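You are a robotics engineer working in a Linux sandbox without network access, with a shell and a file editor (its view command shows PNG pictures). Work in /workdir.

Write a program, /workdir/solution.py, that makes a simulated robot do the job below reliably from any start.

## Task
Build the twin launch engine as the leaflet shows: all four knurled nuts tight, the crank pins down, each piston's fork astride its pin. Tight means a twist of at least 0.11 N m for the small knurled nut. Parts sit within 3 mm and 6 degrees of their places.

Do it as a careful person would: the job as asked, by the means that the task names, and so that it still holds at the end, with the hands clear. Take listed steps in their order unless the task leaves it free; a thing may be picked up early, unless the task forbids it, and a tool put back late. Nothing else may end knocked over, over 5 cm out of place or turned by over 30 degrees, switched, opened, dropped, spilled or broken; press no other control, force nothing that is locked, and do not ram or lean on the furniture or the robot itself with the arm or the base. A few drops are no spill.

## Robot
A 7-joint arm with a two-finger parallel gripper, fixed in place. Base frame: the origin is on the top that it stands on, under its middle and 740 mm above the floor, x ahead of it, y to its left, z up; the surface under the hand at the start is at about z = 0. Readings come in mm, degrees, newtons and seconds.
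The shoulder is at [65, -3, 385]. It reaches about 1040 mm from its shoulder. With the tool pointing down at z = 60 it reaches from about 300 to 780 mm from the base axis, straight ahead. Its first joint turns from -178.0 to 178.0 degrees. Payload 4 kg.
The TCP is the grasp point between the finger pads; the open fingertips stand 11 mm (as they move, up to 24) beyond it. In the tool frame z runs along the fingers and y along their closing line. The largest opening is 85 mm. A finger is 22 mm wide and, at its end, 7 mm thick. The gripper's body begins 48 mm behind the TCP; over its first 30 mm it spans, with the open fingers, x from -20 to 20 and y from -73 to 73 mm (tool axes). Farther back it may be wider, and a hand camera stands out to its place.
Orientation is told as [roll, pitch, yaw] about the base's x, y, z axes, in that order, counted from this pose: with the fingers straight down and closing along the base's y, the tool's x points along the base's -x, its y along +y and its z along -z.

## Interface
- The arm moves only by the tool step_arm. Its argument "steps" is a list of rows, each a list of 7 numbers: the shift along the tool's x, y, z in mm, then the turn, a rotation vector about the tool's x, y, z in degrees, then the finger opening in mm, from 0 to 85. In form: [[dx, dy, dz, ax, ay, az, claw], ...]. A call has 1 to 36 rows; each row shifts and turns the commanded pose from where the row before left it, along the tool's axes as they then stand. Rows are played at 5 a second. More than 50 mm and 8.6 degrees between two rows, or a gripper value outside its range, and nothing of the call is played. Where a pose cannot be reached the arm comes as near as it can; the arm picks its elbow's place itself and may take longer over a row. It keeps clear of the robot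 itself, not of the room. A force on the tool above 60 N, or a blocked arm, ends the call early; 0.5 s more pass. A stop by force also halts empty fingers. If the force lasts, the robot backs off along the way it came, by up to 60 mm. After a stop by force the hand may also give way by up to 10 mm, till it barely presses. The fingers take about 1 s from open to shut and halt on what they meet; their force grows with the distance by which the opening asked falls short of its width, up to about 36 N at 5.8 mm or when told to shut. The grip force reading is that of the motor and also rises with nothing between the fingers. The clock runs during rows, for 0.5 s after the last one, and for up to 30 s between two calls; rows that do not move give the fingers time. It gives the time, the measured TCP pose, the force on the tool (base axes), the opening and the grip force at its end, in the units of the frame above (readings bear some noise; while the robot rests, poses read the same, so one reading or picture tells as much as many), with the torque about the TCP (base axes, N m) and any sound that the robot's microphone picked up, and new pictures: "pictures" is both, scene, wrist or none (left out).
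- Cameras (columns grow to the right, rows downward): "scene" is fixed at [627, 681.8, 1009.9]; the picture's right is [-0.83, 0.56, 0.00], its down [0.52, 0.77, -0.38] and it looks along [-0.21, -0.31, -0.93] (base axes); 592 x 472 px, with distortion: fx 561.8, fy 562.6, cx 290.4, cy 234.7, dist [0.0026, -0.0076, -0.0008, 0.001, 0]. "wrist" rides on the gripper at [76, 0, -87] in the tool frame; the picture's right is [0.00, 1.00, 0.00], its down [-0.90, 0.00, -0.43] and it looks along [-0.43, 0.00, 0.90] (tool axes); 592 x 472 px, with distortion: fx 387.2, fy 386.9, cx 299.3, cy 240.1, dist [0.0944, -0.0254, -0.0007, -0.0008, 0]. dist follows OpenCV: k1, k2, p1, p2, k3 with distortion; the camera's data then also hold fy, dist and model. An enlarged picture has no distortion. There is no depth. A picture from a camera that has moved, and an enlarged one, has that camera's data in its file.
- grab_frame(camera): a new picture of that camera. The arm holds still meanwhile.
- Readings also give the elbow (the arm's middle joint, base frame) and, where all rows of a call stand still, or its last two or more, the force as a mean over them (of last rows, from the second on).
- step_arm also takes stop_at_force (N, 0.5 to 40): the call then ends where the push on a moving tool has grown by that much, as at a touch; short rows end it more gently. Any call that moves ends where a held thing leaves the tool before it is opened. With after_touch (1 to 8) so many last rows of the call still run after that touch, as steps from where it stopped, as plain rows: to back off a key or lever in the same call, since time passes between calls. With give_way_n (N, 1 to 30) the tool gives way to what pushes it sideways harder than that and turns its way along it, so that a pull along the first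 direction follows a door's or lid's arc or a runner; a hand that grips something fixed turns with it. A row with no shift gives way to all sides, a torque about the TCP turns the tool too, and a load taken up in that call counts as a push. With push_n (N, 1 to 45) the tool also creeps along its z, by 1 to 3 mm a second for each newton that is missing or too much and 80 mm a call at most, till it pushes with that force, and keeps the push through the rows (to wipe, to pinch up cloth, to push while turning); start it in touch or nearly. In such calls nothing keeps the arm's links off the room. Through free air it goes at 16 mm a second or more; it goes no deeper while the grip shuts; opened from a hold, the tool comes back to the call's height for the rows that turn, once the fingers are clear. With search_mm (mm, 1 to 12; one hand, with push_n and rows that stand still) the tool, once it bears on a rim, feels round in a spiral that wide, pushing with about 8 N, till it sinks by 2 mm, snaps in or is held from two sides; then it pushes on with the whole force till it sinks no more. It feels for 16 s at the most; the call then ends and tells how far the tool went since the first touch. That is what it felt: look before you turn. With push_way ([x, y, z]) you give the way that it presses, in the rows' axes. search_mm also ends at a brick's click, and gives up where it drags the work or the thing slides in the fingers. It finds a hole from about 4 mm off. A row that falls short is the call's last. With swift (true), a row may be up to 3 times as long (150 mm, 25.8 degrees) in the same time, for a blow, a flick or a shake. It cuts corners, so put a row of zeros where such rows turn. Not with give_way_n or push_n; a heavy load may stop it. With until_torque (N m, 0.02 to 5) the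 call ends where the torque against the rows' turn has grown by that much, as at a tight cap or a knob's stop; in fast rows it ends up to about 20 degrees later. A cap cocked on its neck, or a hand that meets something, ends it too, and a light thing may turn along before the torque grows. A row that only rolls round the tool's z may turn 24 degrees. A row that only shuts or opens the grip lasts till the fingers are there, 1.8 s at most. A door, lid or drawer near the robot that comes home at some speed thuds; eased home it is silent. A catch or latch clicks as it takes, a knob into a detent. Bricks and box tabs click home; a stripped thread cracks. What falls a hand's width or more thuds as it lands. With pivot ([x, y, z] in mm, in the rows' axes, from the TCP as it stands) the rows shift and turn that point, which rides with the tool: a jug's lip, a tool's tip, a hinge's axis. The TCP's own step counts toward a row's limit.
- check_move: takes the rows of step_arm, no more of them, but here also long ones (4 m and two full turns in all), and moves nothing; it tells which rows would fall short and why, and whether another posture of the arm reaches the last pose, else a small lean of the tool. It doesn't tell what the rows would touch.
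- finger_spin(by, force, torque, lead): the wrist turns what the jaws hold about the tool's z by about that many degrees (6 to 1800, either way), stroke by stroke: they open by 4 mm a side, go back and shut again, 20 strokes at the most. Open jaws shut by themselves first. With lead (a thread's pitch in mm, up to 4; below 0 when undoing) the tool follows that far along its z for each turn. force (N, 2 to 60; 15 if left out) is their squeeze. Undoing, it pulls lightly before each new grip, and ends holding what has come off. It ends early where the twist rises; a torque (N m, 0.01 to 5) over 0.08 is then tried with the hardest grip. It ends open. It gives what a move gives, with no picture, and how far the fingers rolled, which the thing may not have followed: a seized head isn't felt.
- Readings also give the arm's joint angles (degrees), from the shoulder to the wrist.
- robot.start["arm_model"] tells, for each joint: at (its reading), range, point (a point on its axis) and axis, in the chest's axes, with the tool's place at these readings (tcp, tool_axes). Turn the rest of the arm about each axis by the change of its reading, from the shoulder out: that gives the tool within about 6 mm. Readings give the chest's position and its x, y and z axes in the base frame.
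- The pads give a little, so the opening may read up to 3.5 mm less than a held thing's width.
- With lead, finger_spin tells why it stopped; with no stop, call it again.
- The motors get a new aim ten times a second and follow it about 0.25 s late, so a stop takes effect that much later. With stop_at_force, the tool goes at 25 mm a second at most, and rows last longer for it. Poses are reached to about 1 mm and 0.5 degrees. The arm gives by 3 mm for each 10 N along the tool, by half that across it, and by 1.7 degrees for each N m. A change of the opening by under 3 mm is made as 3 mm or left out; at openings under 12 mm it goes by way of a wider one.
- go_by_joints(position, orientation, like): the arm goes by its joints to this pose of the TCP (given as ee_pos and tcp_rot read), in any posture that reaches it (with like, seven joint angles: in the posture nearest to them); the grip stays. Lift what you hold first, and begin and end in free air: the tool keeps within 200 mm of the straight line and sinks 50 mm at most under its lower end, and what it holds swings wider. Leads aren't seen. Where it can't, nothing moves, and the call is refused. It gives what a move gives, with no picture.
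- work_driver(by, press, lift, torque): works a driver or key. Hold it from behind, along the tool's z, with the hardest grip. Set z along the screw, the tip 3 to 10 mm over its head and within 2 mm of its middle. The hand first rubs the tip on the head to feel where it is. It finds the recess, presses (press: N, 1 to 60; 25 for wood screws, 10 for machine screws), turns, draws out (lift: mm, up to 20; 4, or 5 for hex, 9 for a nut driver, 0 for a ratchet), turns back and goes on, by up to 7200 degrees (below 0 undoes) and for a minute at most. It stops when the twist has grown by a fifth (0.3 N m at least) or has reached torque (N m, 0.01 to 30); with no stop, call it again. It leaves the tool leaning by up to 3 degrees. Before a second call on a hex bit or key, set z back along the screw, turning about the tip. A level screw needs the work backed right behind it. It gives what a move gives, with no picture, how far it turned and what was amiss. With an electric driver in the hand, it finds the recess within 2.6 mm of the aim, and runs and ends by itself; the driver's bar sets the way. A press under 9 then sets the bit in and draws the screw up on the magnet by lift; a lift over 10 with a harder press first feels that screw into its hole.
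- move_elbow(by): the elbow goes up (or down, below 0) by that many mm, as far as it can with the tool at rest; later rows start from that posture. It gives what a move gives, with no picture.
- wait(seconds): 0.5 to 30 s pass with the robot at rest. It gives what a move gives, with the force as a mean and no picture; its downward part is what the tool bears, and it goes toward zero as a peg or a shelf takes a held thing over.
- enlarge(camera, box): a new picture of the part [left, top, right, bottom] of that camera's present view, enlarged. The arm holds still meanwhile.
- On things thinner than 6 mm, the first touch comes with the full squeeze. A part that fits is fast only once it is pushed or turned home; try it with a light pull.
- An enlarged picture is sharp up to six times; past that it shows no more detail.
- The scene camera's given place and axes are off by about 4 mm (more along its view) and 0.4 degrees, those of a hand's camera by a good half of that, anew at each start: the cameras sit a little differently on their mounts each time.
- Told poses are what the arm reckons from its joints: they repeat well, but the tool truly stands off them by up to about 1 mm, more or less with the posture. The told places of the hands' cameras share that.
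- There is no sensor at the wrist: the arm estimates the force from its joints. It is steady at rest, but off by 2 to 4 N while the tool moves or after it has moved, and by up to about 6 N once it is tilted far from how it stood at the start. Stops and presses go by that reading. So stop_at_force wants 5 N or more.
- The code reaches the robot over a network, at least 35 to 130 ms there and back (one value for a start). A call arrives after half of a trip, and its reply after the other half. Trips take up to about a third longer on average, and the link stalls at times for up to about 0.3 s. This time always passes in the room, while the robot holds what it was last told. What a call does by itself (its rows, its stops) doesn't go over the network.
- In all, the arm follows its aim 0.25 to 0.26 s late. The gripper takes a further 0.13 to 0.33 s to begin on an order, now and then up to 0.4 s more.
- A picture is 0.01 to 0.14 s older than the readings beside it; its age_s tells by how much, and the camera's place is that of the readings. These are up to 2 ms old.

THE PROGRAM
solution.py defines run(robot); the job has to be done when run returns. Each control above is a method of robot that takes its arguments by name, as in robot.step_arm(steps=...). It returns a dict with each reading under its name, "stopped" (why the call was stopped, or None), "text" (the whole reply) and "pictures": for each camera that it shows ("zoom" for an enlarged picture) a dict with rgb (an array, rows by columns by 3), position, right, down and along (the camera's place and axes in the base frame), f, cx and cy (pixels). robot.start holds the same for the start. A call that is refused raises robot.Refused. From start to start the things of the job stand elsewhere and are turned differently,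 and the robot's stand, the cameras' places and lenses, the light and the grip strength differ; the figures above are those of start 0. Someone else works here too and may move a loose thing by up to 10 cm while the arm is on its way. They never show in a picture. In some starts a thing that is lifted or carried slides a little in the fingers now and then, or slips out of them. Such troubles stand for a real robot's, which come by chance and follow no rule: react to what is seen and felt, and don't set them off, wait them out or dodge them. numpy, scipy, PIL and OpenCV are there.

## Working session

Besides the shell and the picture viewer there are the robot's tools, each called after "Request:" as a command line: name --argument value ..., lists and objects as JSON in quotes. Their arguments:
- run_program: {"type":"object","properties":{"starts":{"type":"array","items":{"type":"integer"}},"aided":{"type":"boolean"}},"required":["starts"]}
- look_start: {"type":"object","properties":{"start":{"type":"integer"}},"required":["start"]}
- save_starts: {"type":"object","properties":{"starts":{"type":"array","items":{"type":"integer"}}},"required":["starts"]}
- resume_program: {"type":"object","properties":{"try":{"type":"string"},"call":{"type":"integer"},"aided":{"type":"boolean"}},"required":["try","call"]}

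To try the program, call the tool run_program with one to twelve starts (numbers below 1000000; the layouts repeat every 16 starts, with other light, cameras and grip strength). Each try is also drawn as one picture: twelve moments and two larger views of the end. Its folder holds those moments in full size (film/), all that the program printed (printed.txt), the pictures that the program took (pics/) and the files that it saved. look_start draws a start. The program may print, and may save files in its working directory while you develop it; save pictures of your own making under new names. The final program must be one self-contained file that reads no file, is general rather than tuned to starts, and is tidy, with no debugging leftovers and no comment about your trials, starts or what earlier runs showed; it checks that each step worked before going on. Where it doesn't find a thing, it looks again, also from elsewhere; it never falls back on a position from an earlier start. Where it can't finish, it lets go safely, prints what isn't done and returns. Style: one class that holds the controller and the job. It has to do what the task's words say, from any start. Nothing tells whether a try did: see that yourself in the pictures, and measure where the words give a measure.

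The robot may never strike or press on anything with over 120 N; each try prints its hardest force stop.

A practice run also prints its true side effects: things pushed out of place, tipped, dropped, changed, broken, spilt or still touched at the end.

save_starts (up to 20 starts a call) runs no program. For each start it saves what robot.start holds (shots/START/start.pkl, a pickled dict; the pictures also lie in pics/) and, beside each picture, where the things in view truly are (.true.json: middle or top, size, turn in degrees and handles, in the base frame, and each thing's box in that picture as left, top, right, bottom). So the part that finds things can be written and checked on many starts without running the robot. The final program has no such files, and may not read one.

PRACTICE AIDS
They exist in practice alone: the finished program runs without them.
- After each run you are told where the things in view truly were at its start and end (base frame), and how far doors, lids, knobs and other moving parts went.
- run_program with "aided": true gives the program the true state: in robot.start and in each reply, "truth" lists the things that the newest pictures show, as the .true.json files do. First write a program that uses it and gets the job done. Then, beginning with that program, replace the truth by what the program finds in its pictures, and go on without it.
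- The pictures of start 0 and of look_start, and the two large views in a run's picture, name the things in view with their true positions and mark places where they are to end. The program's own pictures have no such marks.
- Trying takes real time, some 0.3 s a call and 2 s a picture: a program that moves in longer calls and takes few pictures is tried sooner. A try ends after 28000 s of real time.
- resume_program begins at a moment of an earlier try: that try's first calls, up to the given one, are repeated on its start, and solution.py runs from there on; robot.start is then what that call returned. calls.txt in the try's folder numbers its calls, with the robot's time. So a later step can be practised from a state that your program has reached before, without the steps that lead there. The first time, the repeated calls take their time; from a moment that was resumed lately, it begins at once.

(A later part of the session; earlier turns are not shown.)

```bash
cd /workdir; cat src/10_head.py src/20_models.py
```

```text
"""Builds the twin launch engine: finds each part with the cameras, plans a grip and fits it.

Lengths are in mm, angles in degrees, poses are 4 x 4 matrices in the robot's base frame.
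"""
import itertools
from functools import lru_cache
from types import SimpleNamespace as Record

import cv2
import numpy as np
from scipy import ndimage
from scipy.spatial.transform import Rotation

X, Y, Z = np.eye(3)
BOTH = (-1, 1)


# ---------------------------------------------------------------- poses

def shift(*vector):
    pose = np.eye(4)
    pose[:3, 3] = vector
    return pose


def turn(axis, angle):
    pose = np.eye(4)
    pose[:3, :3] = cv2.Rodrigues(np.asarray(axis, float) * np.radians(angle))[0]
    return pose


def frame(position, axes):
    pose = shift(*position)
    pose[:3, :3] = axes
    return pose


def inverse(pose):
    return frame(-pose[:3, 3] @ pose[:3, :3], pose[:3, :3].T)


def carry(pose, points):
    return np.asarray(points) @ pose[:3, :3].T + pose[:3, 3]


def within(pose, points):
    return (np.asarray(points) - pose[:3, 3]) @ pose[:3, :3]


def turn_vector(axes):
    return np.degrees(Rotation.from_matrix(axes).as_rotvec())


def nudged(pose, step):
    """The pose shifted by step[:3] and turned about its origin by step[3:] (radians)."""
    return frame(pose[:3, 3] + step[:3], cv2.Rodrigues(np.array(step[3:], float))[0] @ pose[:3, :3])


def length(vectors):
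    return np.linalg.norm(vectors, axis=-1)


def unit(vectors):
    return vectors / (length(vectors)[..., None] + 1e-12)


def angle_between(a, b):
    return np.degrees(np.arccos(np.clip(np.dot(a, b), -1, 1)))


def grid(*ranges):
    return np.stack(np.meshgrid(*ranges, indexing="ij"), -1).reshape(-1, len(ranges))


# ---------------------------------------------------------------- solids

def rod(colour, radius, low, high, at=(0, 0), axis=2, bevel=0.0):
    """A cylinder along one axis. The colour "hole" cuts; a bevel below 0 is a countersink."""
    axes = np.roll(np.eye(3), axis + 1, 0)
    return Record(colour=colour, round=True, bevel=bevel, pose=frame(axes @ [*at, (low + high) / 2], axes),
                  half=np.array([radius, radius, abs(high - low) / 2]))


def box(colour, x, y, z, pose=np.eye(4)):
    """A block. Each extent is a (low, high) pair or a half width."""
    ends = np.array([e if isinstance(e, tuple) else (-e, e) for e in (x, y, z)], float)
    return Record(colour=colour, round=False, bevel=0.0, pose=pose @ shift(*ends.mean(1)),
                  half=np.abs(ends[:, 1] - ends[:, 0]) / 2)


def solid_distance(solid, points):
    local = np.abs(within(solid.pose, points))
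    if solid.round:
        a, b = np.hypot(local[..., 0], local[..., 1]) - solid.half[0], local[..., 2] - solid.half[2]
        plain = np.hypot(np.maximum(a, 0), np.maximum(b, 0)) + np.minimum(np.maximum(a, b), 0)
        return np.maximum(plain, (a + b + solid.bevel) * 0.707) if solid.bevel > 0 else plain
    local -= solid.half
    return length(np.maximum(local, 0)) + np.minimum(local.max(-1), 0)


def distance(shape, points):
    """Signed distance from a shape's surface."""
    result = np.min([solid_distance(s, points) for s in shape.solids], 0)
    for hole in shape.holes:
        result = np.maximum(result, -solid_distance(hole, points))
    return result


def ray_span(solid, origins, ways, shrink):
    """Where rays enter and leave a solid; they miss where the first exceeds the second."""
    start, way = within(solid.pose, origins).T, (ways @ solid.pose[:3, :3]).T + 1e-9
    half = (solid.half - shrink)[:, None]
    a, b = (-half - start) / way, (half - start) / way
    low, high = np.minimum(a, b), np.maximum(a, b)
    if not solid.round:
        return low.max(0), high.min(0)
    square = way[0] ** 2 + way[1] ** 2
    middle = -(start[0] * way[0] + start[1] * way[1]) / square
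    root = np.sqrt(np.maximum(middle ** 2 - (start[0] ** 2 + start[1] ** 2 - half[0] ** 2) / square, 0))
    return np.maximum(low[2], middle - root), np.minimum(high[2], middle + root)


def hidden(shape, points, eye, swell=0.0):
    """Which points the shape hides from the eye."""
    ways = eye - points
    far = length(ways)
    ways = ways / far[:, None]
    result = np.zeros(len(points), bool)
    low, high = ray_span(shape.bounds, points, ways, -swell - 0.1)
    near = np.flatnonzero(np.minimum(high, far) > np.maximum(low, 0))
    if len(near):
        points, ways, far = points[near], ways[near], far[near]
        gaps = [ray_span(h, points, ways, swell - 0.15) for h in shape.holes]
        for solid in shape.solids:
            low, high = ray_span(solid, points, ways, 0.1 + solid.bevel / 2 - swell)
            low, high = np.maximum(low, 0), np.minimum(high, far)
            hit = high > low + 0.05
            for enter, leave in gaps:
                hit &= (enter > low + 0.9) | (leave < high - 0.9)
            result[near] |= hit
    return result


def spread(half, step):
    count = max(1, round(2 * half / step))
    return ((np.arange(count) + 0.5) / count * 2 - 1) * half


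def ring(radius, step):
    angles = np.linspace(0.05, 2 * np.pi + 0.05, max(8, int(2 * np.pi * radius / step)), endpoint=False)
    return np.c_[np.cos(angles), np.sin(angles), 0 * angles]


def solid_edges(solid, step):
    """Points on a solid's sharp edges, and the edges' directions."""
    half, bevel, found = solid.half, solid.bevel, []
    if solid.round:
        rims = {(half[0] - bevel, half[2]), (half[0], half[2] - abs(bevel))}
        for (radius, height), side in itertools.product(sorted(rims), BOTH):
            out = ring(radius, step)
            found.append((out * radius + side * height * Z, np.cross(Z, out)))
    else:
        for axis, a, b in itertools.product(range(3), BOTH, BOTH):
            points = np.roll(grid(spread(half[axis], step) / half[axis], [a], [b]), axis, 1) * half
            found.append((points, np.tile(np.eye(3)[axis], (len(points), 1))))
    points, ways = map(np.vstack, zip(*found))
    return carry(solid.pose, points), ways @ solid.pose[:3, :3].T


def solid_skin(solid, step):
    """Points spread over a solid's faces."""
    half = solid.half
    if solid.round:
        found = [ring(half[0], step) * half[0] + z * Z for z in spread(half[2], step)]
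        found += [ring(r, step) * r + side * half[2] * Z for side in BOTH
                  for r in spread(half[0] / 2, step) + half[0] / 2]
    else:
        found = [grid(*[[-h, h] if i == axis else spread(h, step) for i, h in enumerate(half)])
                 for axis in range(3)]
    return carry(solid.pose, np.vstack(found))


def make_shape(items, step=1.0):
    """A body of solids and holes, with the samples that sight and clearance checks need."""
    shape = Record(solids=[s for s in items if s.colour != "hole"],
                   holes=[s for s in items if s.colour == "hole"], step=step)
    points, ways = map(np.vstack, zip(*[solid_edges(s, step) for s in items]))
    keep = distance(shape, points) > -0.12
    keep &= np.min([solid_distance(s, points) for s in shape.solids], 0) < 0.12
    keep &= distance(shape, points) < 0.12
    shape.edges, shape.ways = points[keep], ways[keep]
    shape.flanks = np.array([[*carry(s.pose, z * Z), *(side * s.pose[:3, 2]), s.half[0]]
                             for s in shape.solids if s.round for side in BOTH
                             for z in spread(s.half[2] - s.bevel, step)]).reshape(-1, 7)
    skins = [solid_skin(s, 2.5 * step) for s in shape.solids]
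    colours = np.concatenate([[s.colour] * len(p) for s, p in zip(shape.solids, skins)])
    keep = np.abs(distance(shape, np.vstack(skins))) < 0.1
    shape.skin, shape.colours = np.vstack(skins)[keep], colours[keep]
    shape.points = np.vstack([shape.skin, shape.edges[::2]])
    shape.bounds = box("", *zip(shape.edges.min(0), shape.edges.max(0)))
    shape.middle = shape.bounds.pose[:3, 3]
    shape.radius = length(shape.edges - shape.middle).max()
    return shape


def outline(shape, eyes, every=1):
    """Edge and contour points, their directions and whether they show, for each of the eyes."""
    eyes = np.reshape(eyes, (-1, 1, 3))
    flanks = shape.flanks[::every | 1]
    centre, axis, radius = flanks[:, :3], flanks[:, 3:6], flanks[:, 6:]
    away = eyes - centre
    away -= axis * (away * axis).sum(-1, keepdims=True)
    sine = np.minimum(radius / (length(away)[..., None] + 1e-9), 1)
    away = unit(away)
    contour = centre + radius * (sine * away + np.sqrt(1 - sine ** 2) * np.cross(axis, away))
    edges = shape.edges[::every | 1]
    points = np.concatenate([np.broadcast_to(edges, (len(eyes), *edges.shape)), contour], 1)
    shows = ~hidden(shape, points.reshape(-1, 3), np.repeat(eyes[:, 0], points.shape[1], 0))
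    shows = shows.reshape(points.shape[:2])
    shows[:, len(edges):] &= sine[..., 0] < 0.9
    return points, np.vstack([shape.ways[::every | 1], axis]), shows


# ---------------------------------------------------------------- the kit
# Kit frame: on the mat under the engine's middle, x towards the FLY WHEEL label, z up.

BOARD_TOP, SHAFT_HEIGHT, SOCKET_TOP = 12.0, 66.0, 45.3
STUDS = [(62 * a, 21 * b) for a in BOTH for b in BOTH]
SOCKETS = [(43 * a, 21 * b) for a in BOTH for b in BOTH]
PILLAR_STANDS = [(x, y) for x in (-203, -156) for y in (-43, -93)]
PISTON_HOLDERS = [(195, 50), (285, 50)]
CRANK_REST, PLATFORM_REST, WHEEL_REST = (-12, -140), (-262, 57), (170, -140)
STOWED = ([("pillar", (*at, 60.5)) for at in PILLAR_STANDS] + [("piston", (*at, 12.5)) for at in PISTON_HOLDERS]
          + [("platform", (*PLATFORM_REST, 24))])
LEAFLET_SLOPE = turn(X, 57)

SHAPES = {
    "bed": make_shape(
        [box("grey", 114.8, 59.8, (12, 26)), box("red", 77, 35.7, (26, 36)),
         box("label", (82.3, 108), (-51, -27), (25.9, 26.05))]
        + [box("red", (54.1 * a, 69.9 * a), 29.9, (36, SHAFT_HEIGHT)) for a in BOTH]
        + [rod("hole", 5.2, 54 * a, 70 * a, (0, SHAFT_HEIGHT), axis=0) for a in BOTH]
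        + [rod("steel", 2.5, SHAFT_HEIGHT, 88.7, at, bevel=1.2) for at in STUDS]
        + [rod("red", 7.87, 36, SOCKET_TOP, at) for at in SOCKETS]
        + [rod("hole", 3.7, 36, SOCKET_TOP, at, bevel=-1.15) for at in SOCKETS]
        + [rod("steel", 2.3, 36, 39, (22 * a, 30 * b)) for a in BOTH for b in BOTH], 1.5),
    "board": make_shape([box("wood", 370, (-190, 120), (0, BOARD_TOP))], 2.0),
    "rests": make_shape(
        [rod("block", 11.7, 12, 21.3, at) for at in PILLAR_STANDS]
        + [rod("hole", 3.8, 12, 21.3, at) for at in PILLAR_STANDS]
        + [box("block", 12.7, 17.3, (12, 32.2), shift(*at, 0)) for at in PISTON_HOLDERS]
        + [box("hole", 3.8, 9.4, (12, 32.2), shift(*at, 0)) for at in PISTON_HOLDERS]
        + [box("block", (56 * a, 68 * a), 14, (12, 34), shift(*CRANK_REST, 0)) for a in BOTH]
        + [rod("hole", 5.2, 56 * a + CRANK_REST[0], 68 * a + CRANK_REST[0], (CRANK_REST[1], 34), axis=0)
           for a in BOTH]
        + [box("block", (46.3 * a, 53.5 * a), 34, (12, 19), shift(*PLATFORM_REST, 0)) for a in BOTH]
        + [box("block", 13.2, (22.5 * a, 30.2 * a), (12, 18), shift(*WHEEL_REST, 0)) for a in BOTH]
        + [box("block", (11.7 * a, 15.7 * a), 14, (12, 23), shift(*WHEEL_REST, 0)) for a in BOTH], 2.0),
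    "leaflet": make_shape([box("paper", 213, (0, 300), (-5, 0), LEAFLET_SLOPE)], 6.0),
    "stand": make_shape([box("dark", (-90, 122), (-130, 215), (65, 102)), rod("grey", 110, 0, 65),
                         rod("dark", 45, 100, 900, (-45, 165)), rod("paper", 55, 100, 440, (60, 0))], 20.0),
    "crank": make_shape(
        [rod("brass", 9.9, -8, 8, axis=0), rod("steel", 5, -14, 14, axis=0),
         rod("steel", 5, -80.3, -34, axis=0, bevel=1), rod("steel", 5, 34, 105.5, axis=0, bevel=1),
         rod("steel", 8, 72.2, 79.8, axis=0)]
        + [rod("steel", 8, 47 * a, 51.5 * a, axis=0) for a in BOTH]
        + [rod("steel", 4, 18 * a, 30 * a, (0, -9), axis=0) for a in BOTH]
        + [rod("steel", radius, low * a, (low + 5.8) * a, (0, drop), axis=0) for a in BOTH
           for low in (13.1, 29.1) for radius, drop in ((9.8, 0), (8, -9))]),
    "keep": make_shape(
        [box("brass", 7.85, (12 * a, 28.85 * a), 5.85) for a in BOTH]
        + [box("brass", 7.85, 12, 5.85), box("hole", 7.85, 5.35, (-5.85, -0.7)), rod("brass", 2.9, 5.85, 9)]
        + [rod("hole", 2.95, -5.85, 5.85, (0, 21 * a)) for a in BOTH]),
    "nut": make_shape([rod("brass", 8.3, -6, 6), rod("hole", 2.8, -6, 6)], 0.7),
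    "wheel": make_shape(
        [rod("steel", 35.9, -8.1, 8.1, bevel=0.8), rod("red", 26.9, -8.15, 8.15), rod("steel", 11, -11, 11),
         rod("hole", 5.2, -11, 11, bevel=-1.1)], 1.3),
    "pillar": make_shape([rod("steel", 6, -39.5, 39.5), rod("steel", 3.55, -47.5, 47.5, bevel=1.15)]),
    "platform": make_shape(
        [box("red", 54, 28, 5)] + [rod("hole", 12.2, -5, 5, (24 * a, 0)) for a in BOTH]
        + [rod("hole", 3.85, -5, 5, at) for at in SOCKETS], 1.3),
    "cylinder": make_shape(
        [rod("brass", 12, 0, 10, bevel=1.5), rod("stave", 18, 11, 47), rod("hole", 10.2, 0, 51, bevel=-1.5)]
        + [rod("brass", 18.7, low, low + 4) for low in (7, 47)]
        + [rod("brass", 18.25, low, low + 2.5) for low in (17, 38.5)], 1.3),
    "piston": make_shape(
        [box("brass", 3.25, 8.6, (0, 19)), box("hole", 3.25, 4.3, (0, 13)), rod("steel", 3.5, 19, 88),
         rod("steel", 9.95, 88, 103.5, bevel=0.6), rod("steel", 4, 100, 149, bevel=1.1)]
        + [rod("dark", 10, low, low + 1.2) for low in (93.5, 98.5)]),
    "head": make_shape(
        [rod("brass", 10, 0, 8, bevel=1.2), rod("brass", 19, 6, 11, bevel=0.6),
         rod("brass", 9, 9, 21, bevel=0.6), rod("hole", 4.5, 0, 21)]),
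}


# ---------------------------------------------------------------- the robot

SHOULDER = np.array([60.0, 0.0, 385.0])
UPPER_ARM, FOREARM, HAND = 421.0, 314.5, 309.5
FINGERS_DOWN = turn(Y, 180)
CAMERA = frame([75.7, 0, -87], turn(Y, -25.45)[:3, :3] @ turn(Z, 90)[:3, :3])
FULL_OPENING = 85.0


def fingertip(opening):
    """How far the fingertips stand beyond the TCP; the linkage pushes them out as it shuts."""
    return np.sqrt(57.5 ** 2 - (opening / 2 - 5.7) ** 2) - 33.0


def link(half_width, half_thickness, start, end):
    """A bar of the finger linkage between two (y, z) pivots."""
    way = np.subtract(end, start)
    pose = shift(0, *start) @ turn(X, np.degrees(np.arctan2(way[1], way[0])))
    return box("dark", half_width, (-half_thickness, length(way) + half_thickness), half_thickness, pose)


@lru_cache(None)
def hand_shape(opening):
    """The gripper at an opening. Its probes are points with the room that each one needs."""
    half, tip = opening / 2, fingertip(opening)
    swing = np.radians(-6.7 + 46 * (1 - opening / FULL_OPENING))
    knuckle = np.array([30.6 + 31.7 * np.cos(swing), -83.5 + 31.7 * np.sin(swing)])
    pads, links = [], []
    for side in BOTH:
        mirror = np.array([side, 1])
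        heel, toe = mirror * (half + 25.5, tip - 51), mirror * (half + 7.5, tip - 44.5)
        pads += [box("dark", 11, (side * half, side * (half + 7.5)), (tip - 37.5, tip)),
                 box("dark", 8, (side * (half + 7.5), side * (half + 13)), (tip - 40, tip - 9))]
        links += [link(13.5, 6, toe, heel), link(19.5, 6, mirror * (13.2, -77.5), toe),
                  link(13.5, 6, mirror * knuckle, heel)]
    body = [box("dark", 30, 42, (-100, -64)), rod("dark", 46, -250, -100),
            box("dark", (62, 100), 16, (-122, -84)), box("dark", (-68, -30), 20, (-128, -80)),
            box("paper", (40, 85), 46, (-170, -138))]
    shape = make_shape(pads + links, 2.0)
    groups = [(make_shape(solids, step).points, room)
              for solids, step, room in ((pads, 1.6, 0.0), (links, 3.5, 2.5), (body, 6.0, 7.0))]
    shape.probes = np.vstack([points for points, _ in groups])
    shape.room = np.concatenate([np.full(len(points), room) for points, room in groups])
    return shape


def arm_links(joints):
    """Elbow, wrist and tool pose at the given joint angles."""
    q = joints
    upper = shift(*SHOULDER) @ turn(Z, q[0]) @ turn(Y, q[1]) @ shift(0, 0, UPPER_ARM)
    fore = upper @ turn(Z, -q[2]) @ turn(Y, q[3]) @ shift(0, 0, FOREARM)
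    tool = fore @ turn(Z, -q[4]) @ turn(Y, q[5]) @ turn(Z, 180 - q[6]) @ shift(0, 0, HAND)
    return upper[:3, 3], fore[:3, 3], tool


def postures(tool):
    """Joint angles that reach a tool pose with the elbow high, each with how awkward it is."""
    reach = carry(tool, -HAND * Z) - SHOULDER
    span = length(reach)
    if not 256 < span < UPPER_ARM + FOREARM - 4:
        return []
    bend = 180 - np.degrees(np.arccos((UPPER_ARM ** 2 + FOREARM ** 2 - span ** 2) / (2 * UPPER_ARM * FOREARM)))
    lift = np.degrees(np.arccos((UPPER_ARM ** 2 + span ** 2 - FOREARM ** 2) / (2 * UPPER_ARM * span)))
    highest = carry(turn(unit(np.cross(reach, Z)), lift), reach / span)
    found = []
    for swivel in (0, -20, 20, -40, 40):
        upper = carry(turn(reach / span, swivel), highest)
        q = [np.degrees(np.arctan2(upper[1], upper[0])), angle_between(upper, Z)]
        if upper[:2] @ reach[:2] < 0:
            q = [np.degrees(np.arctan2(-upper[1], -upper[0])), -q[1]]
        axes = turn(Z, q[0]) @ turn(Y, q[1])
        fore = within(axes, reach - UPPER_ARM * upper)
        q += [-np.degrees(np.arctan2(fore[1], fore[0])), bend]
        rest = (axes @ turn(Z, -q[2]) @ turn(Y, bend)).T @ tool
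        for side in BOTH:
            wrist = np.degrees([-np.arctan2(side * rest[1, 2], side * rest[0, 2]),
                                side * np.arccos(np.clip(rest[2, 2], -1, 1)),
                                np.arctan2(side * rest[2, 1], side * rest[2, 0])])
            if (np.abs([q[0], q[2], *wrist]) < (165, 120, 160, 112, 160)).all():
                awkward = (abs(swivel) / 40 + (wrist[0] / 110) ** 2 + max(0, 30 - abs(wrist[1])) / 12
                           + max(0, 35 - bend) / 20 + max(0, abs(wrist[2]) - 120) / 60)
                found.append((awkward, np.array([*q, *wrist])))
    return sorted(found, key=lambda entry: entry[0])
```

```bash
cd /workdir; cat src/25_parts.py src/30_sight.py
```

```text
# ---------------------------------------------------------------- grips and seats

def grips(width, point, across, pitches, depths, offsets=(0, -4, 4, -7, 7), cost=0.0):
    """Tool poses in a part's frame: from above and closing along `across`, then pitched about that.

    The fingertips reach a depth beyond the point, and the pads stand off its middle by an offset.
    """
    above = frame(point, np.array([np.cross(across, -Z), across, -Z]).T)
    return [Record(pose=above @ turn(Y, pitch) @ shift(offset, 0, depth - fingertip(width)), width=width,
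                   cost=cost + abs(offset) / 8 + 0.4 * number)
            for pitch in pitches for number, depth in enumerate(depths) for offset in offsets]


def spins(axis, step, flips=False):
    return np.array([turn(axis, angle) @ flip for angle in np.arange(0, 360, step)
                     for flip in (np.eye(4), turn(X, 180))[:1 + flips]])


HALF_TURN, FULL_TURN = range(-90, 91, 15), range(-180, 180, 15)

# For each kind of part:
#   axis, round, ends_alike: its main axis, and its symmetry about and along that axis
#   lies, lies_oddly: the pitch of that axis and the roll about it, plainly or against something
#   alike: the turns that leave it as it is, as far as gripping and fitting go
#   rests: the leans of its up axis at which it may be set down, with their tolerance and cost
PARTS = {
    "crank": Record(
        count=1, axis=0, round=False, ends_alike=False, alike=spins(X, 7.5), up=X, rests=[(90, 8, 0)],
        lies=[(0, 0), (0, 78), (0, -78)], lies_oddly=((0, 7, -7, 15, -15), (0, 78, -78)),
        grips=[grip for side in BOTH for grip in grips(19.8, (0, 0, 0), side * Y, (0, -12, 12), (6, 3.5), (0,))]),
    "platform": Record(
        count=1, axis=0, round=False, ends_alike=True, alike=spins(Z, 180, True), up=Z, rests=[(0, 12, 0)],
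        lies=[(0, 0)], lies_oddly=((0, 10, 20, 30), (0, 15, -15, 30, -30, 90)),
        grips=[grip for x in (0, -20, 20)
               for grip in grips(56, (x, 0, 0), Y, range(-45, 46, 15), (7, 3), (0, -6, 6), abs(x) / 15)]),
    "piston": Record(
        count=2, axis=2, round=False, ends_alike=False, alike=spins(Z, 180), up=Z, rests=[(90, 10, 0)],
        lies=[(3, 90)], lies_oddly=((4, -7, 15, -15), (90, 0)),
        grips=[grip for angle in range(0, 180, 15) for grip in
               grips(8, (0, 0, 143), carry(turn(Z, angle), Y), HALF_TURN, (6, 3), (0, -6, 6), min(angle, 180 - angle) / 90)]),
    "wheel": Record(
        count=1, axis=2, round=True, ends_alike=True, alike=spins(Z, 7.5, True), up=Z, rests=[(90, 4, 0), (0, 10, 6)],
        lies=[(0, 0), (90, 0)], lies_oddly=(range(0, 91, 15), (0,)),
        grips=grips(71.8, (0, 0, 0), Y, HALF_TURN, (8, 5))),
    "pillar": Record(
        count=4, axis=2, round=True, ends_alike=True, alike=spins(Z, 15, True), up=Z, rests=[(90, 10, 0)],
        lies=[(0, 0)], lies_oddly=((0, 10, 20, 30, 90), (0,)),
        grips=grips(12, (0, 0, 30), Y, HALF_TURN, (8, 4), (0, -6, 6))),
    "cylinder": Record(
        count=2, axis=2, round=True, ends_alike=False, alike=spins(Z, 15), up=Z, rests=[(0, 8, 0), (90, 10, 6)],
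        lies=[(90, 0), (0, 0)], lies_oddly=(HALF_TURN, (0,)),
        grips=grips(37, (0, 0, 42), Y, FULL_TURN, (9,), (0,)) + grips(37, (0, 0, 19), Y, FULL_TURN, (8,), (0,), 1)),
    "keep": Record(
        count=2, axis=1, round=False, ends_alike=True, alike=spins(Z, 180), up=Z, rests=[(0, 32, 0), (90, 20, 6)],
        lies=[(0, 0), (0, 90), (0, -90)], lies_oddly=((0, 12, 24), (0, 22, -22, 90, -90, 180)),
        grips=grips(57.7, (0, 0, 0), Y, FULL_TURN, (3.5, 1.5)) + [
            grip for y in (-20, 20, 0) for grip in grips(15.7, (0, y, 0), X, range(-45, 46, 15), (3.5, 1.5), cost=0.5)]),
    "head": Record(
        count=2, axis=2, round=True, ends_alike=False, alike=spins(Z, 15), up=Z, rests=[(0, 25, 0), (90, 45, 6)],
        lies=[(90, 0)], lies_oddly=(HALF_TURN, (0,)),
        grips=grips(18, (0, 0, 16.5), Y, HALF_TURN, (4, 2)) + grips(38, (0, 0, 8.5), Y, FULL_TURN, (5, 2), cost=1)),
    "nut": Record(
        count=4, axis=2, round=True, ends_alike=True, alike=spins(Z, 15, True), up=Z, rests=[(0, 32, 0)],
        lies=[(90, 0), (0, 0)], lies_oddly=(range(0, 91, 22), (0,)),
        grips=grips(16.6, (0, 0, 0), Y, HALF_TURN, (1.6, 4))),
}


def seat(kind, place, entry, guides, way=-Z, pose=np.eye(4)):
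    """Where a part belongs, how far before that it meets its guides, and the way that it goes on."""
    return Record(kind=kind, pose=shift(*place) @ pose, entry=entry, guides=guides, way=way)


SEATS = ([seat("crank", (0, 0, SHAFT_HEIGHT), 24, ("bed",))]
         + [seat("keep", (62 * a, 0, 71.85), 23, ("bed",)) for a in BOTH]
         + [seat("nut", (*at, 83.7), 11, ("bed", "keep")) for at in STUDS]
         + [seat("wheel", (90.8, 0, SHAFT_HEIGHT), 26, ("bed", "keep"), -X, turn(Y, 90))]
         + [seat("pillar", (*at, 84.8), 8, ("bed",)) for at in SOCKETS]
         + [seat("platform", (0, 0, 129.3), 8, ("bed", "pillar"))]
         + [seat("cylinder", (24 * a, 0, 127.3), 7, ("platform",)) for a in BOTH]
         + [seat("piston", (24 * a, 0, 48), 131, ("platform", "cylinder")) for a in BOTH]
         + [seat("head", (24 * a, 0, 172.3), 25, ("platform", "cylinder")) for a in BOTH])


def lean_of(kind, pose):
    """The angle between a part's up axis and the vertical."""
    lean = angle_between(pose[:3, :3] @ PARTS[kind].up, Z)
    return min(lean, 180 - lean) if kind == "platform" or PARTS[kind].ends_alike and PARTS[kind].round else lean


def nearest_alike(kind, pose, model):
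    """The same part in the same place, with its frame turned as near to the model's as symmetry allows."""
    if kind != "crank":
        pose = max((pose @ alike for alike in PARTS[kind].alike), key=lambda p: (p * model)[:3, :3].sum())
    if PARTS[kind].round:
        x, y, _ = model[:3, 0] @ pose[:3, :3]
        pose = pose @ turn(Z, np.degrees(np.arctan2(y, x)))
    return pose


def misfit(kind, pose, model):
    """How far a part is from a pose, in mm and in degrees."""
    pose, middle = nearest_alike(kind, pose, model), SHAPES[kind].middle
    return length(carry(pose, middle) - carry(model, middle)), length(turn_vector(pose[:3, :3] @ model[:3, :3].T))

# ---------------------------------------------------------------- pictures

def make_view(picture, mount=np.eye(4)):
    """A picture with its camera's pose and the edge data that the fits use."""
    left, _, right = np.linalg.svd(np.array([picture["right"], picture["down"], picture["along"]]).T)
    told = frame(picture["position"], left @ right)
    view = Record(rgb=picture["rgb"], told=told, pose=told @ mount, f=picture["f"], blockers=[],
                  centre=np.array([picture["cx"], picture["cy"]]), size=np.array(picture["rgb"].shape[1::-1]))
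    smooth = cv2.GaussianBlur(np.sqrt(view.rgb.astype(np.float32) + 8), (0, 0), 0.9)
    gx, gy = cv2.Sobel(smooth, -1, 1, 0, scale=1 / 8), cv2.Sobel(smooth, -1, 0, 1, scale=1 / 8)
    view.tensor = np.dstack([(gx * gx - gy * gy).sum(2), 2 * (gx * gy).sum(2)])
    view.noise = max(0.04, float(np.sqrt(np.median((gx * gx + gy * gy).sum(2)))))
    view.gaps = view.tints = None
    return view


def project(view, points):
    local = within(view.pose, points)
    return local[..., :2] / np.maximum(local[..., 2:], 1.0) * view.f + view.centre


def inside(view, pixels, border=3):
    half = (view.size - 1) / 2
    return (np.abs(pixels[..., 0] - half[0]) < half[0] - border) & (np.abs(pixels[..., 1] - half[1]) < half[1] - border)


def pixels_per_mm(view, point):
    return view.f / length(point - view.pose[:3, 3])


def on_level(view, pixels, height):
    """Where the rays through pixels meet a level plane."""
    ways = np.insert((np.asarray(pixels) - view.centre) / view.f, 2, 1, -1) @ view.pose[:3, :3].T
    return view.pose[:3, 3] + ways * (height - view.pose[2, 3]) / np.minimum(ways[..., 2:], -0.05)


def edge_gaps(view):
    """For eight edge directions, each pixel's distance from the nearest such edge."""
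    if view.gaps is None:
        strength = np.sqrt(length(view.tensor)) / view.noise
        normal = np.arctan2(view.tensor[..., 1], view.tensor[..., 0]) / 2
        dx, dy = [(50 * strength * f(normal)).astype(np.int16) for f in (np.cos, np.sin)]
        edges = cv2.Canny(dx, dy, 140, 230, L2gradient=True) > 0
        bins = [edges & (np.cos(2 * (normal - k * np.pi / 8)) > 0.65) for k in range(8)]
        view.gaps = np.stack([np.minimum(4 * cv2.distanceTransform(np.uint8(~b), cv2.DIST_L2, 3), 255)
                              for b in bins]).astype(np.uint8)
    return view.gaps


def blocked(view, points, blockers, swell=0.0):
    """Which points are hidden from the camera by the given things or the view's own blockers."""
    result = np.zeros(len(points), bool)
    eye = view.pose[:3, 3]
    for thing, extra in [(t, swell) for t in blockers] + [(t, swell + 1) for t in view.blockers]:
        result |= hidden(thing.shape, within(thing.pose, points), within(thing.pose, eye), extra)
    return result


def seen_edges(view, shape, pose, blockers, spacing=0.0):
    """The points, directions and spacing of the shape's edges that this view can show."""
    spacing = max(spacing, 2 / pixels_per_mm(view, carry(pose, shape.middle)))
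    every = int(spacing / shape.step) | 1
    points, ways, shows = outline(shape, within(pose, view.pose[:3, 3]), every)
    points, ways = carry(pose, points[shows]), ways[shows[0]] @ pose[:3, :3].T
    shows = inside(view, project(view, points))
    shows[shows] = ~blocked(view, points[shows], blockers)
    return points[shows], ways[shows], shape.step * every


def find_edges(view, points, ways, spacing, reach):
    """Looks across each model edge, up to about reach mm, for the picture's three likeliest edges.

    Gives their offsets in mm and strengths, and the way in space that the offsets measure.
    """
    local = within(view.pose, points)
    scale = view.f / np.maximum(local[:, 2], 1.0)
    pixels = project(view, points)
    along = (project(view, points + 0.1 * ways) - pixels) * 10
    normal = unit(along)[:, ::-1] * (-1, 1)
    reach = max(reach * np.median(scale), 1.5)
    steps = np.arange(-int(1.6 * reach) - 2, int(1.6 * reach) + 3)
    at = (pixels[:, None] + steps[:, None] * normal[:, None]).astype(np.float32)
    tensor = cv2.remap(view.tensor, at[..., 0], at[..., 1], cv2.INTER_LINEAR)
    nx, ny = normal[:, :1], normal[:, 1:]
    edge = np.sqrt(np.maximum(tensor[..., 0] * (nx * nx - ny * ny) + tensor[..., 1] * 2 * nx * ny, 0))
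    before, here, after = edge[:, :-2], edge[:, 1:-1], edge[:, 2:]
    offset = steps[1:-1] + np.clip((before - after) / np.minimum(2 * (before - 2 * here + after), -1e-9), -0.5, 0.5)
    contrast = np.maximum(here - 1.5 * view.noise, 0) * ((here >= before) & (here > after))
    strength = contrast / (contrast + 0.25)
    best = np.arange(len(points))[:, None], np.argsort(-strength / (1 + (offset / reach) ** 2), 1)[:, :3]
    across = np.c_[normal, -(normal * local[:, :2]).sum(1) / np.maximum(local[:, 2], 1.0)] @ view.pose[:3, :3].T
    return Record(offset=offset[best] / scale[:, None], strength=strength[best], across=across,
                  extent=spacing * np.minimum(length(along) / scale, 1), blur=np.hypot(0.25, 0.7 / scale))


def best_step(rows, found, prior, strayed, reach):
    """The change of the unknowns that lays most model edges on found ones, tried from many sides.

    Each row tells how an edge point moves across its edge with the unknowns.
    """
    offset, strength, extent, blur = (np.concatenate([getattr(f, name) for f in found])
                                      for name in ("offset", "strength", "extent", "blur"))
    scatter = np.linalg.inv(rows.T @ (rows * extent[:, None]) / (extent.sum() + 1) * 5 / reach ** 2 + prior)
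    steps = np.random.default_rng(0).normal(size=(1 if reach < 0.5 else 16, len(prior)))
    steps = steps @ np.linalg.cholesky(scatter).T * (np.arange(len(steps)) > 0)[:, None]
    for width in reach * np.array([0.6, 0.45, 0.35, 0.25, 0.2, 0.15, 0.15]):
        miss = offset - (steps @ rows.T)[..., None]
        match = strength / (1 + miss ** 2 / (2 * blur ** 2 + width ** 2)[:, None]) ** 2
        share = match ** 3
        miss, match = (miss * share).sum(2) / (share.sum(2) + 1e-30), match.max(2)
        weight = match * extent / blur ** 2
        normal = (rows.T * weight[:, None]) @ rows + prior
        pull = (weight * miss) @ rows - (steps + strayed) @ prior
        steps = steps + np.linalg.solve(normal, pull[..., None])[..., 0]
    best = np.argmax(match @ extent - 0.25 * ((steps + strayed) @ prior * (steps + strayed)).sum(1))
    return Record(step=steps[best], score=match[best] @ extent / (extent.sum() + 10), extent=extent.sum(),
                  information=normal[best])


def leeway(position, tilt, axes=np.eye(3)):
    """A prior for fit(): how far (mm, degrees) a pose may stray along and about the given axes."""
    spreads = np.r_[np.broadcast_to(position, 3), np.radians(np.broadcast_to(tilt, 3))]
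    both = np.kron(np.eye(2), axes)
    return both @ np.diag(spreads ** -2.0) @ both.T


FREE, LEVEL = leeway(10, 30), leeway(10, (0.02, 0.02, 30))
COARSE, FINE = (4, 2, 1, 0.4), (1.5, 0.8, 0.4)


def fit(views, shape, start, blockers=(), prior=FREE, reaches=FINE):
    """Moves a shape till its edges lie on the pictures' edges."""
    result = Record(pose=start, score=0.0, extent=0.0, information=prior)
    for reach in reaches:
        pose, rows, found = result.pose, [], []
        for view in views:
            points, ways, spacing = seen_edges(view, shape, pose, blockers, reach)
            if len(points):
                found.append(find_edges(view, points, ways, spacing, reach))
                rows.append(np.c_[found[-1].across, np.cross(points - pose[:3, 3], found[-1].across)])
        if rows:
            strayed = np.r_[pose[:3, 3] - start[:3, 3], np.radians(turn_vector(pose[:3, :3] @ start[:3, :3].T))]
            result = best_step(np.vstack(rows), found, prior, strayed, reach)
            result.pose = nudged(pose, result.step)
    return result


def calibrate(views, shape, pose, blockers=()):
    """Fits a level shape and the hand camera's seat on its mount to views from several sides."""
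    unknowns = np.zeros(12 + 3 * len(views))
    prior = np.diag(np.r_[4, 4, 0.3, 1e-4, 1e-4, 0.02, [2.0] * 3, [0.004] * 3, [0.4] * 3 * len(views)] ** -2)
    for reach in (5, 4, 3, 2, 1, 0.4):
        placed, mount = nudged(pose, unknowns[:6]), nudged(np.eye(4), unknowns[6:12])
        rows, found = [], []
        for number, view in enumerate(views):
            own = slice(12 + 3 * number, 15 + 3 * number)
            view.pose = view.told @ mount
            points, ways, spacing = seen_edges(view, shape, shift(*unknowns[own]) @ placed, blockers, 2 * reach)
            if len(points):
                found.append(find_edges(view, points, ways, spacing, reach))
                across = found[-1].across
                local = across @ view.pose[:3, :3]
                rows.append(np.zeros((len(points), len(unknowns))))
                rows[-1][:, :12] = np.c_[across, np.cross(points - placed[:3, 3], across),
                                         -local, -np.cross(within(view.pose, points), local)]
                rows[-1][:, own] = across
        result = best_step(np.vstack(rows), found, prior, unknowns, reach)
        unknowns += result.step
    result.pose, result.mount = nudged(pose, unknowns[:6]), nudged(np.eye(4), unknowns[6:12])
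    return result


def sweep(views, shape, poses, offsets, tolerance, budget=120):
    """Rough edge score of every pose at every offset from it: an array, poses by offsets."""
    poses = np.asarray(poses)
    total, count = np.zeros((len(poses), len(offsets))), np.full((len(poses), 1), 0.3 * budget)
    every = max(1, (len(shape.edges) + len(shape.flanks)) // (2 * budget))
    middle = carry(poses[0], shape.middle)
    for view in views:
        gaps, scale = edge_gaps(view), pixels_per_mm(view, middle)
        worth = np.exp(-0.5 * (np.arange(256) / (4 * max(tolerance * scale, 1))) ** 2).astype(np.float32)
        moves = np.round(project(view, middle + offsets) - project(view, middle)).astype(int) @ (1, view.size[0])
        points, ways, shows = outline(shape, [within(p, view.pose[:3, 3]) for p in poses], every)
        points = points @ poses[:, :3, :3].transpose(0, 2, 1) + poses[:, None, :3, 3]
        pixels = project(view, points)
        along = project(view, points + ways @ poses[:, :3, :3].transpose(0, 2, 1)) - pixels
        bins = np.round(np.arctan2(along[..., 0], -along[..., 1]) * 8 / np.pi).astype(int) % 8
        places = np.round(pixels).astype(int) @ (1, view.size[0]) + bins * view.size.prod()
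        weights = np.float32(length(along) / scale * shows * inside(view, pixels))
        count += weights.sum(1, keepdims=True)
        for number, weight in enumerate(weights):
            used = weight > 0
            total[number] += weight[used] @ worth.take(gaps.take(places[number, used, None] + moves, mode="clip"))
    return total / count


def best_of(scores, poses, offsets, count):
    """The best offset of each of the count best poses."""
    return [shift(*offsets[scores[k].argmax()]) @ poses[k] for k in np.argsort(-scores.max(1))[:count]]


def red_patches(view, height):
    """The middles of the picture's maroon patches on a level plane, the largest first."""
    red, green, blue = np.moveaxis(cv2.blur(view.rgb, (3, 3)).astype(float), 2, 0)
    labels, count = ndimage.label(ndimage.binary_closing((red > 1.7 * green + 8) & (red > 1.5 * blue), iterations=2))
    patches = []
    for number in range(1, count + 1):
        pixels = np.argwhere(labels == number)[:, ::-1]
        middle = on_level(view, pixels.mean(0), height)
        patches.append((len(pixels) / pixels_per_mm(view, middle) ** 2, middle))
    return [middle for area, middle in sorted(patches, key=lambda patch: -patch[0]) if area > 1500]
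```

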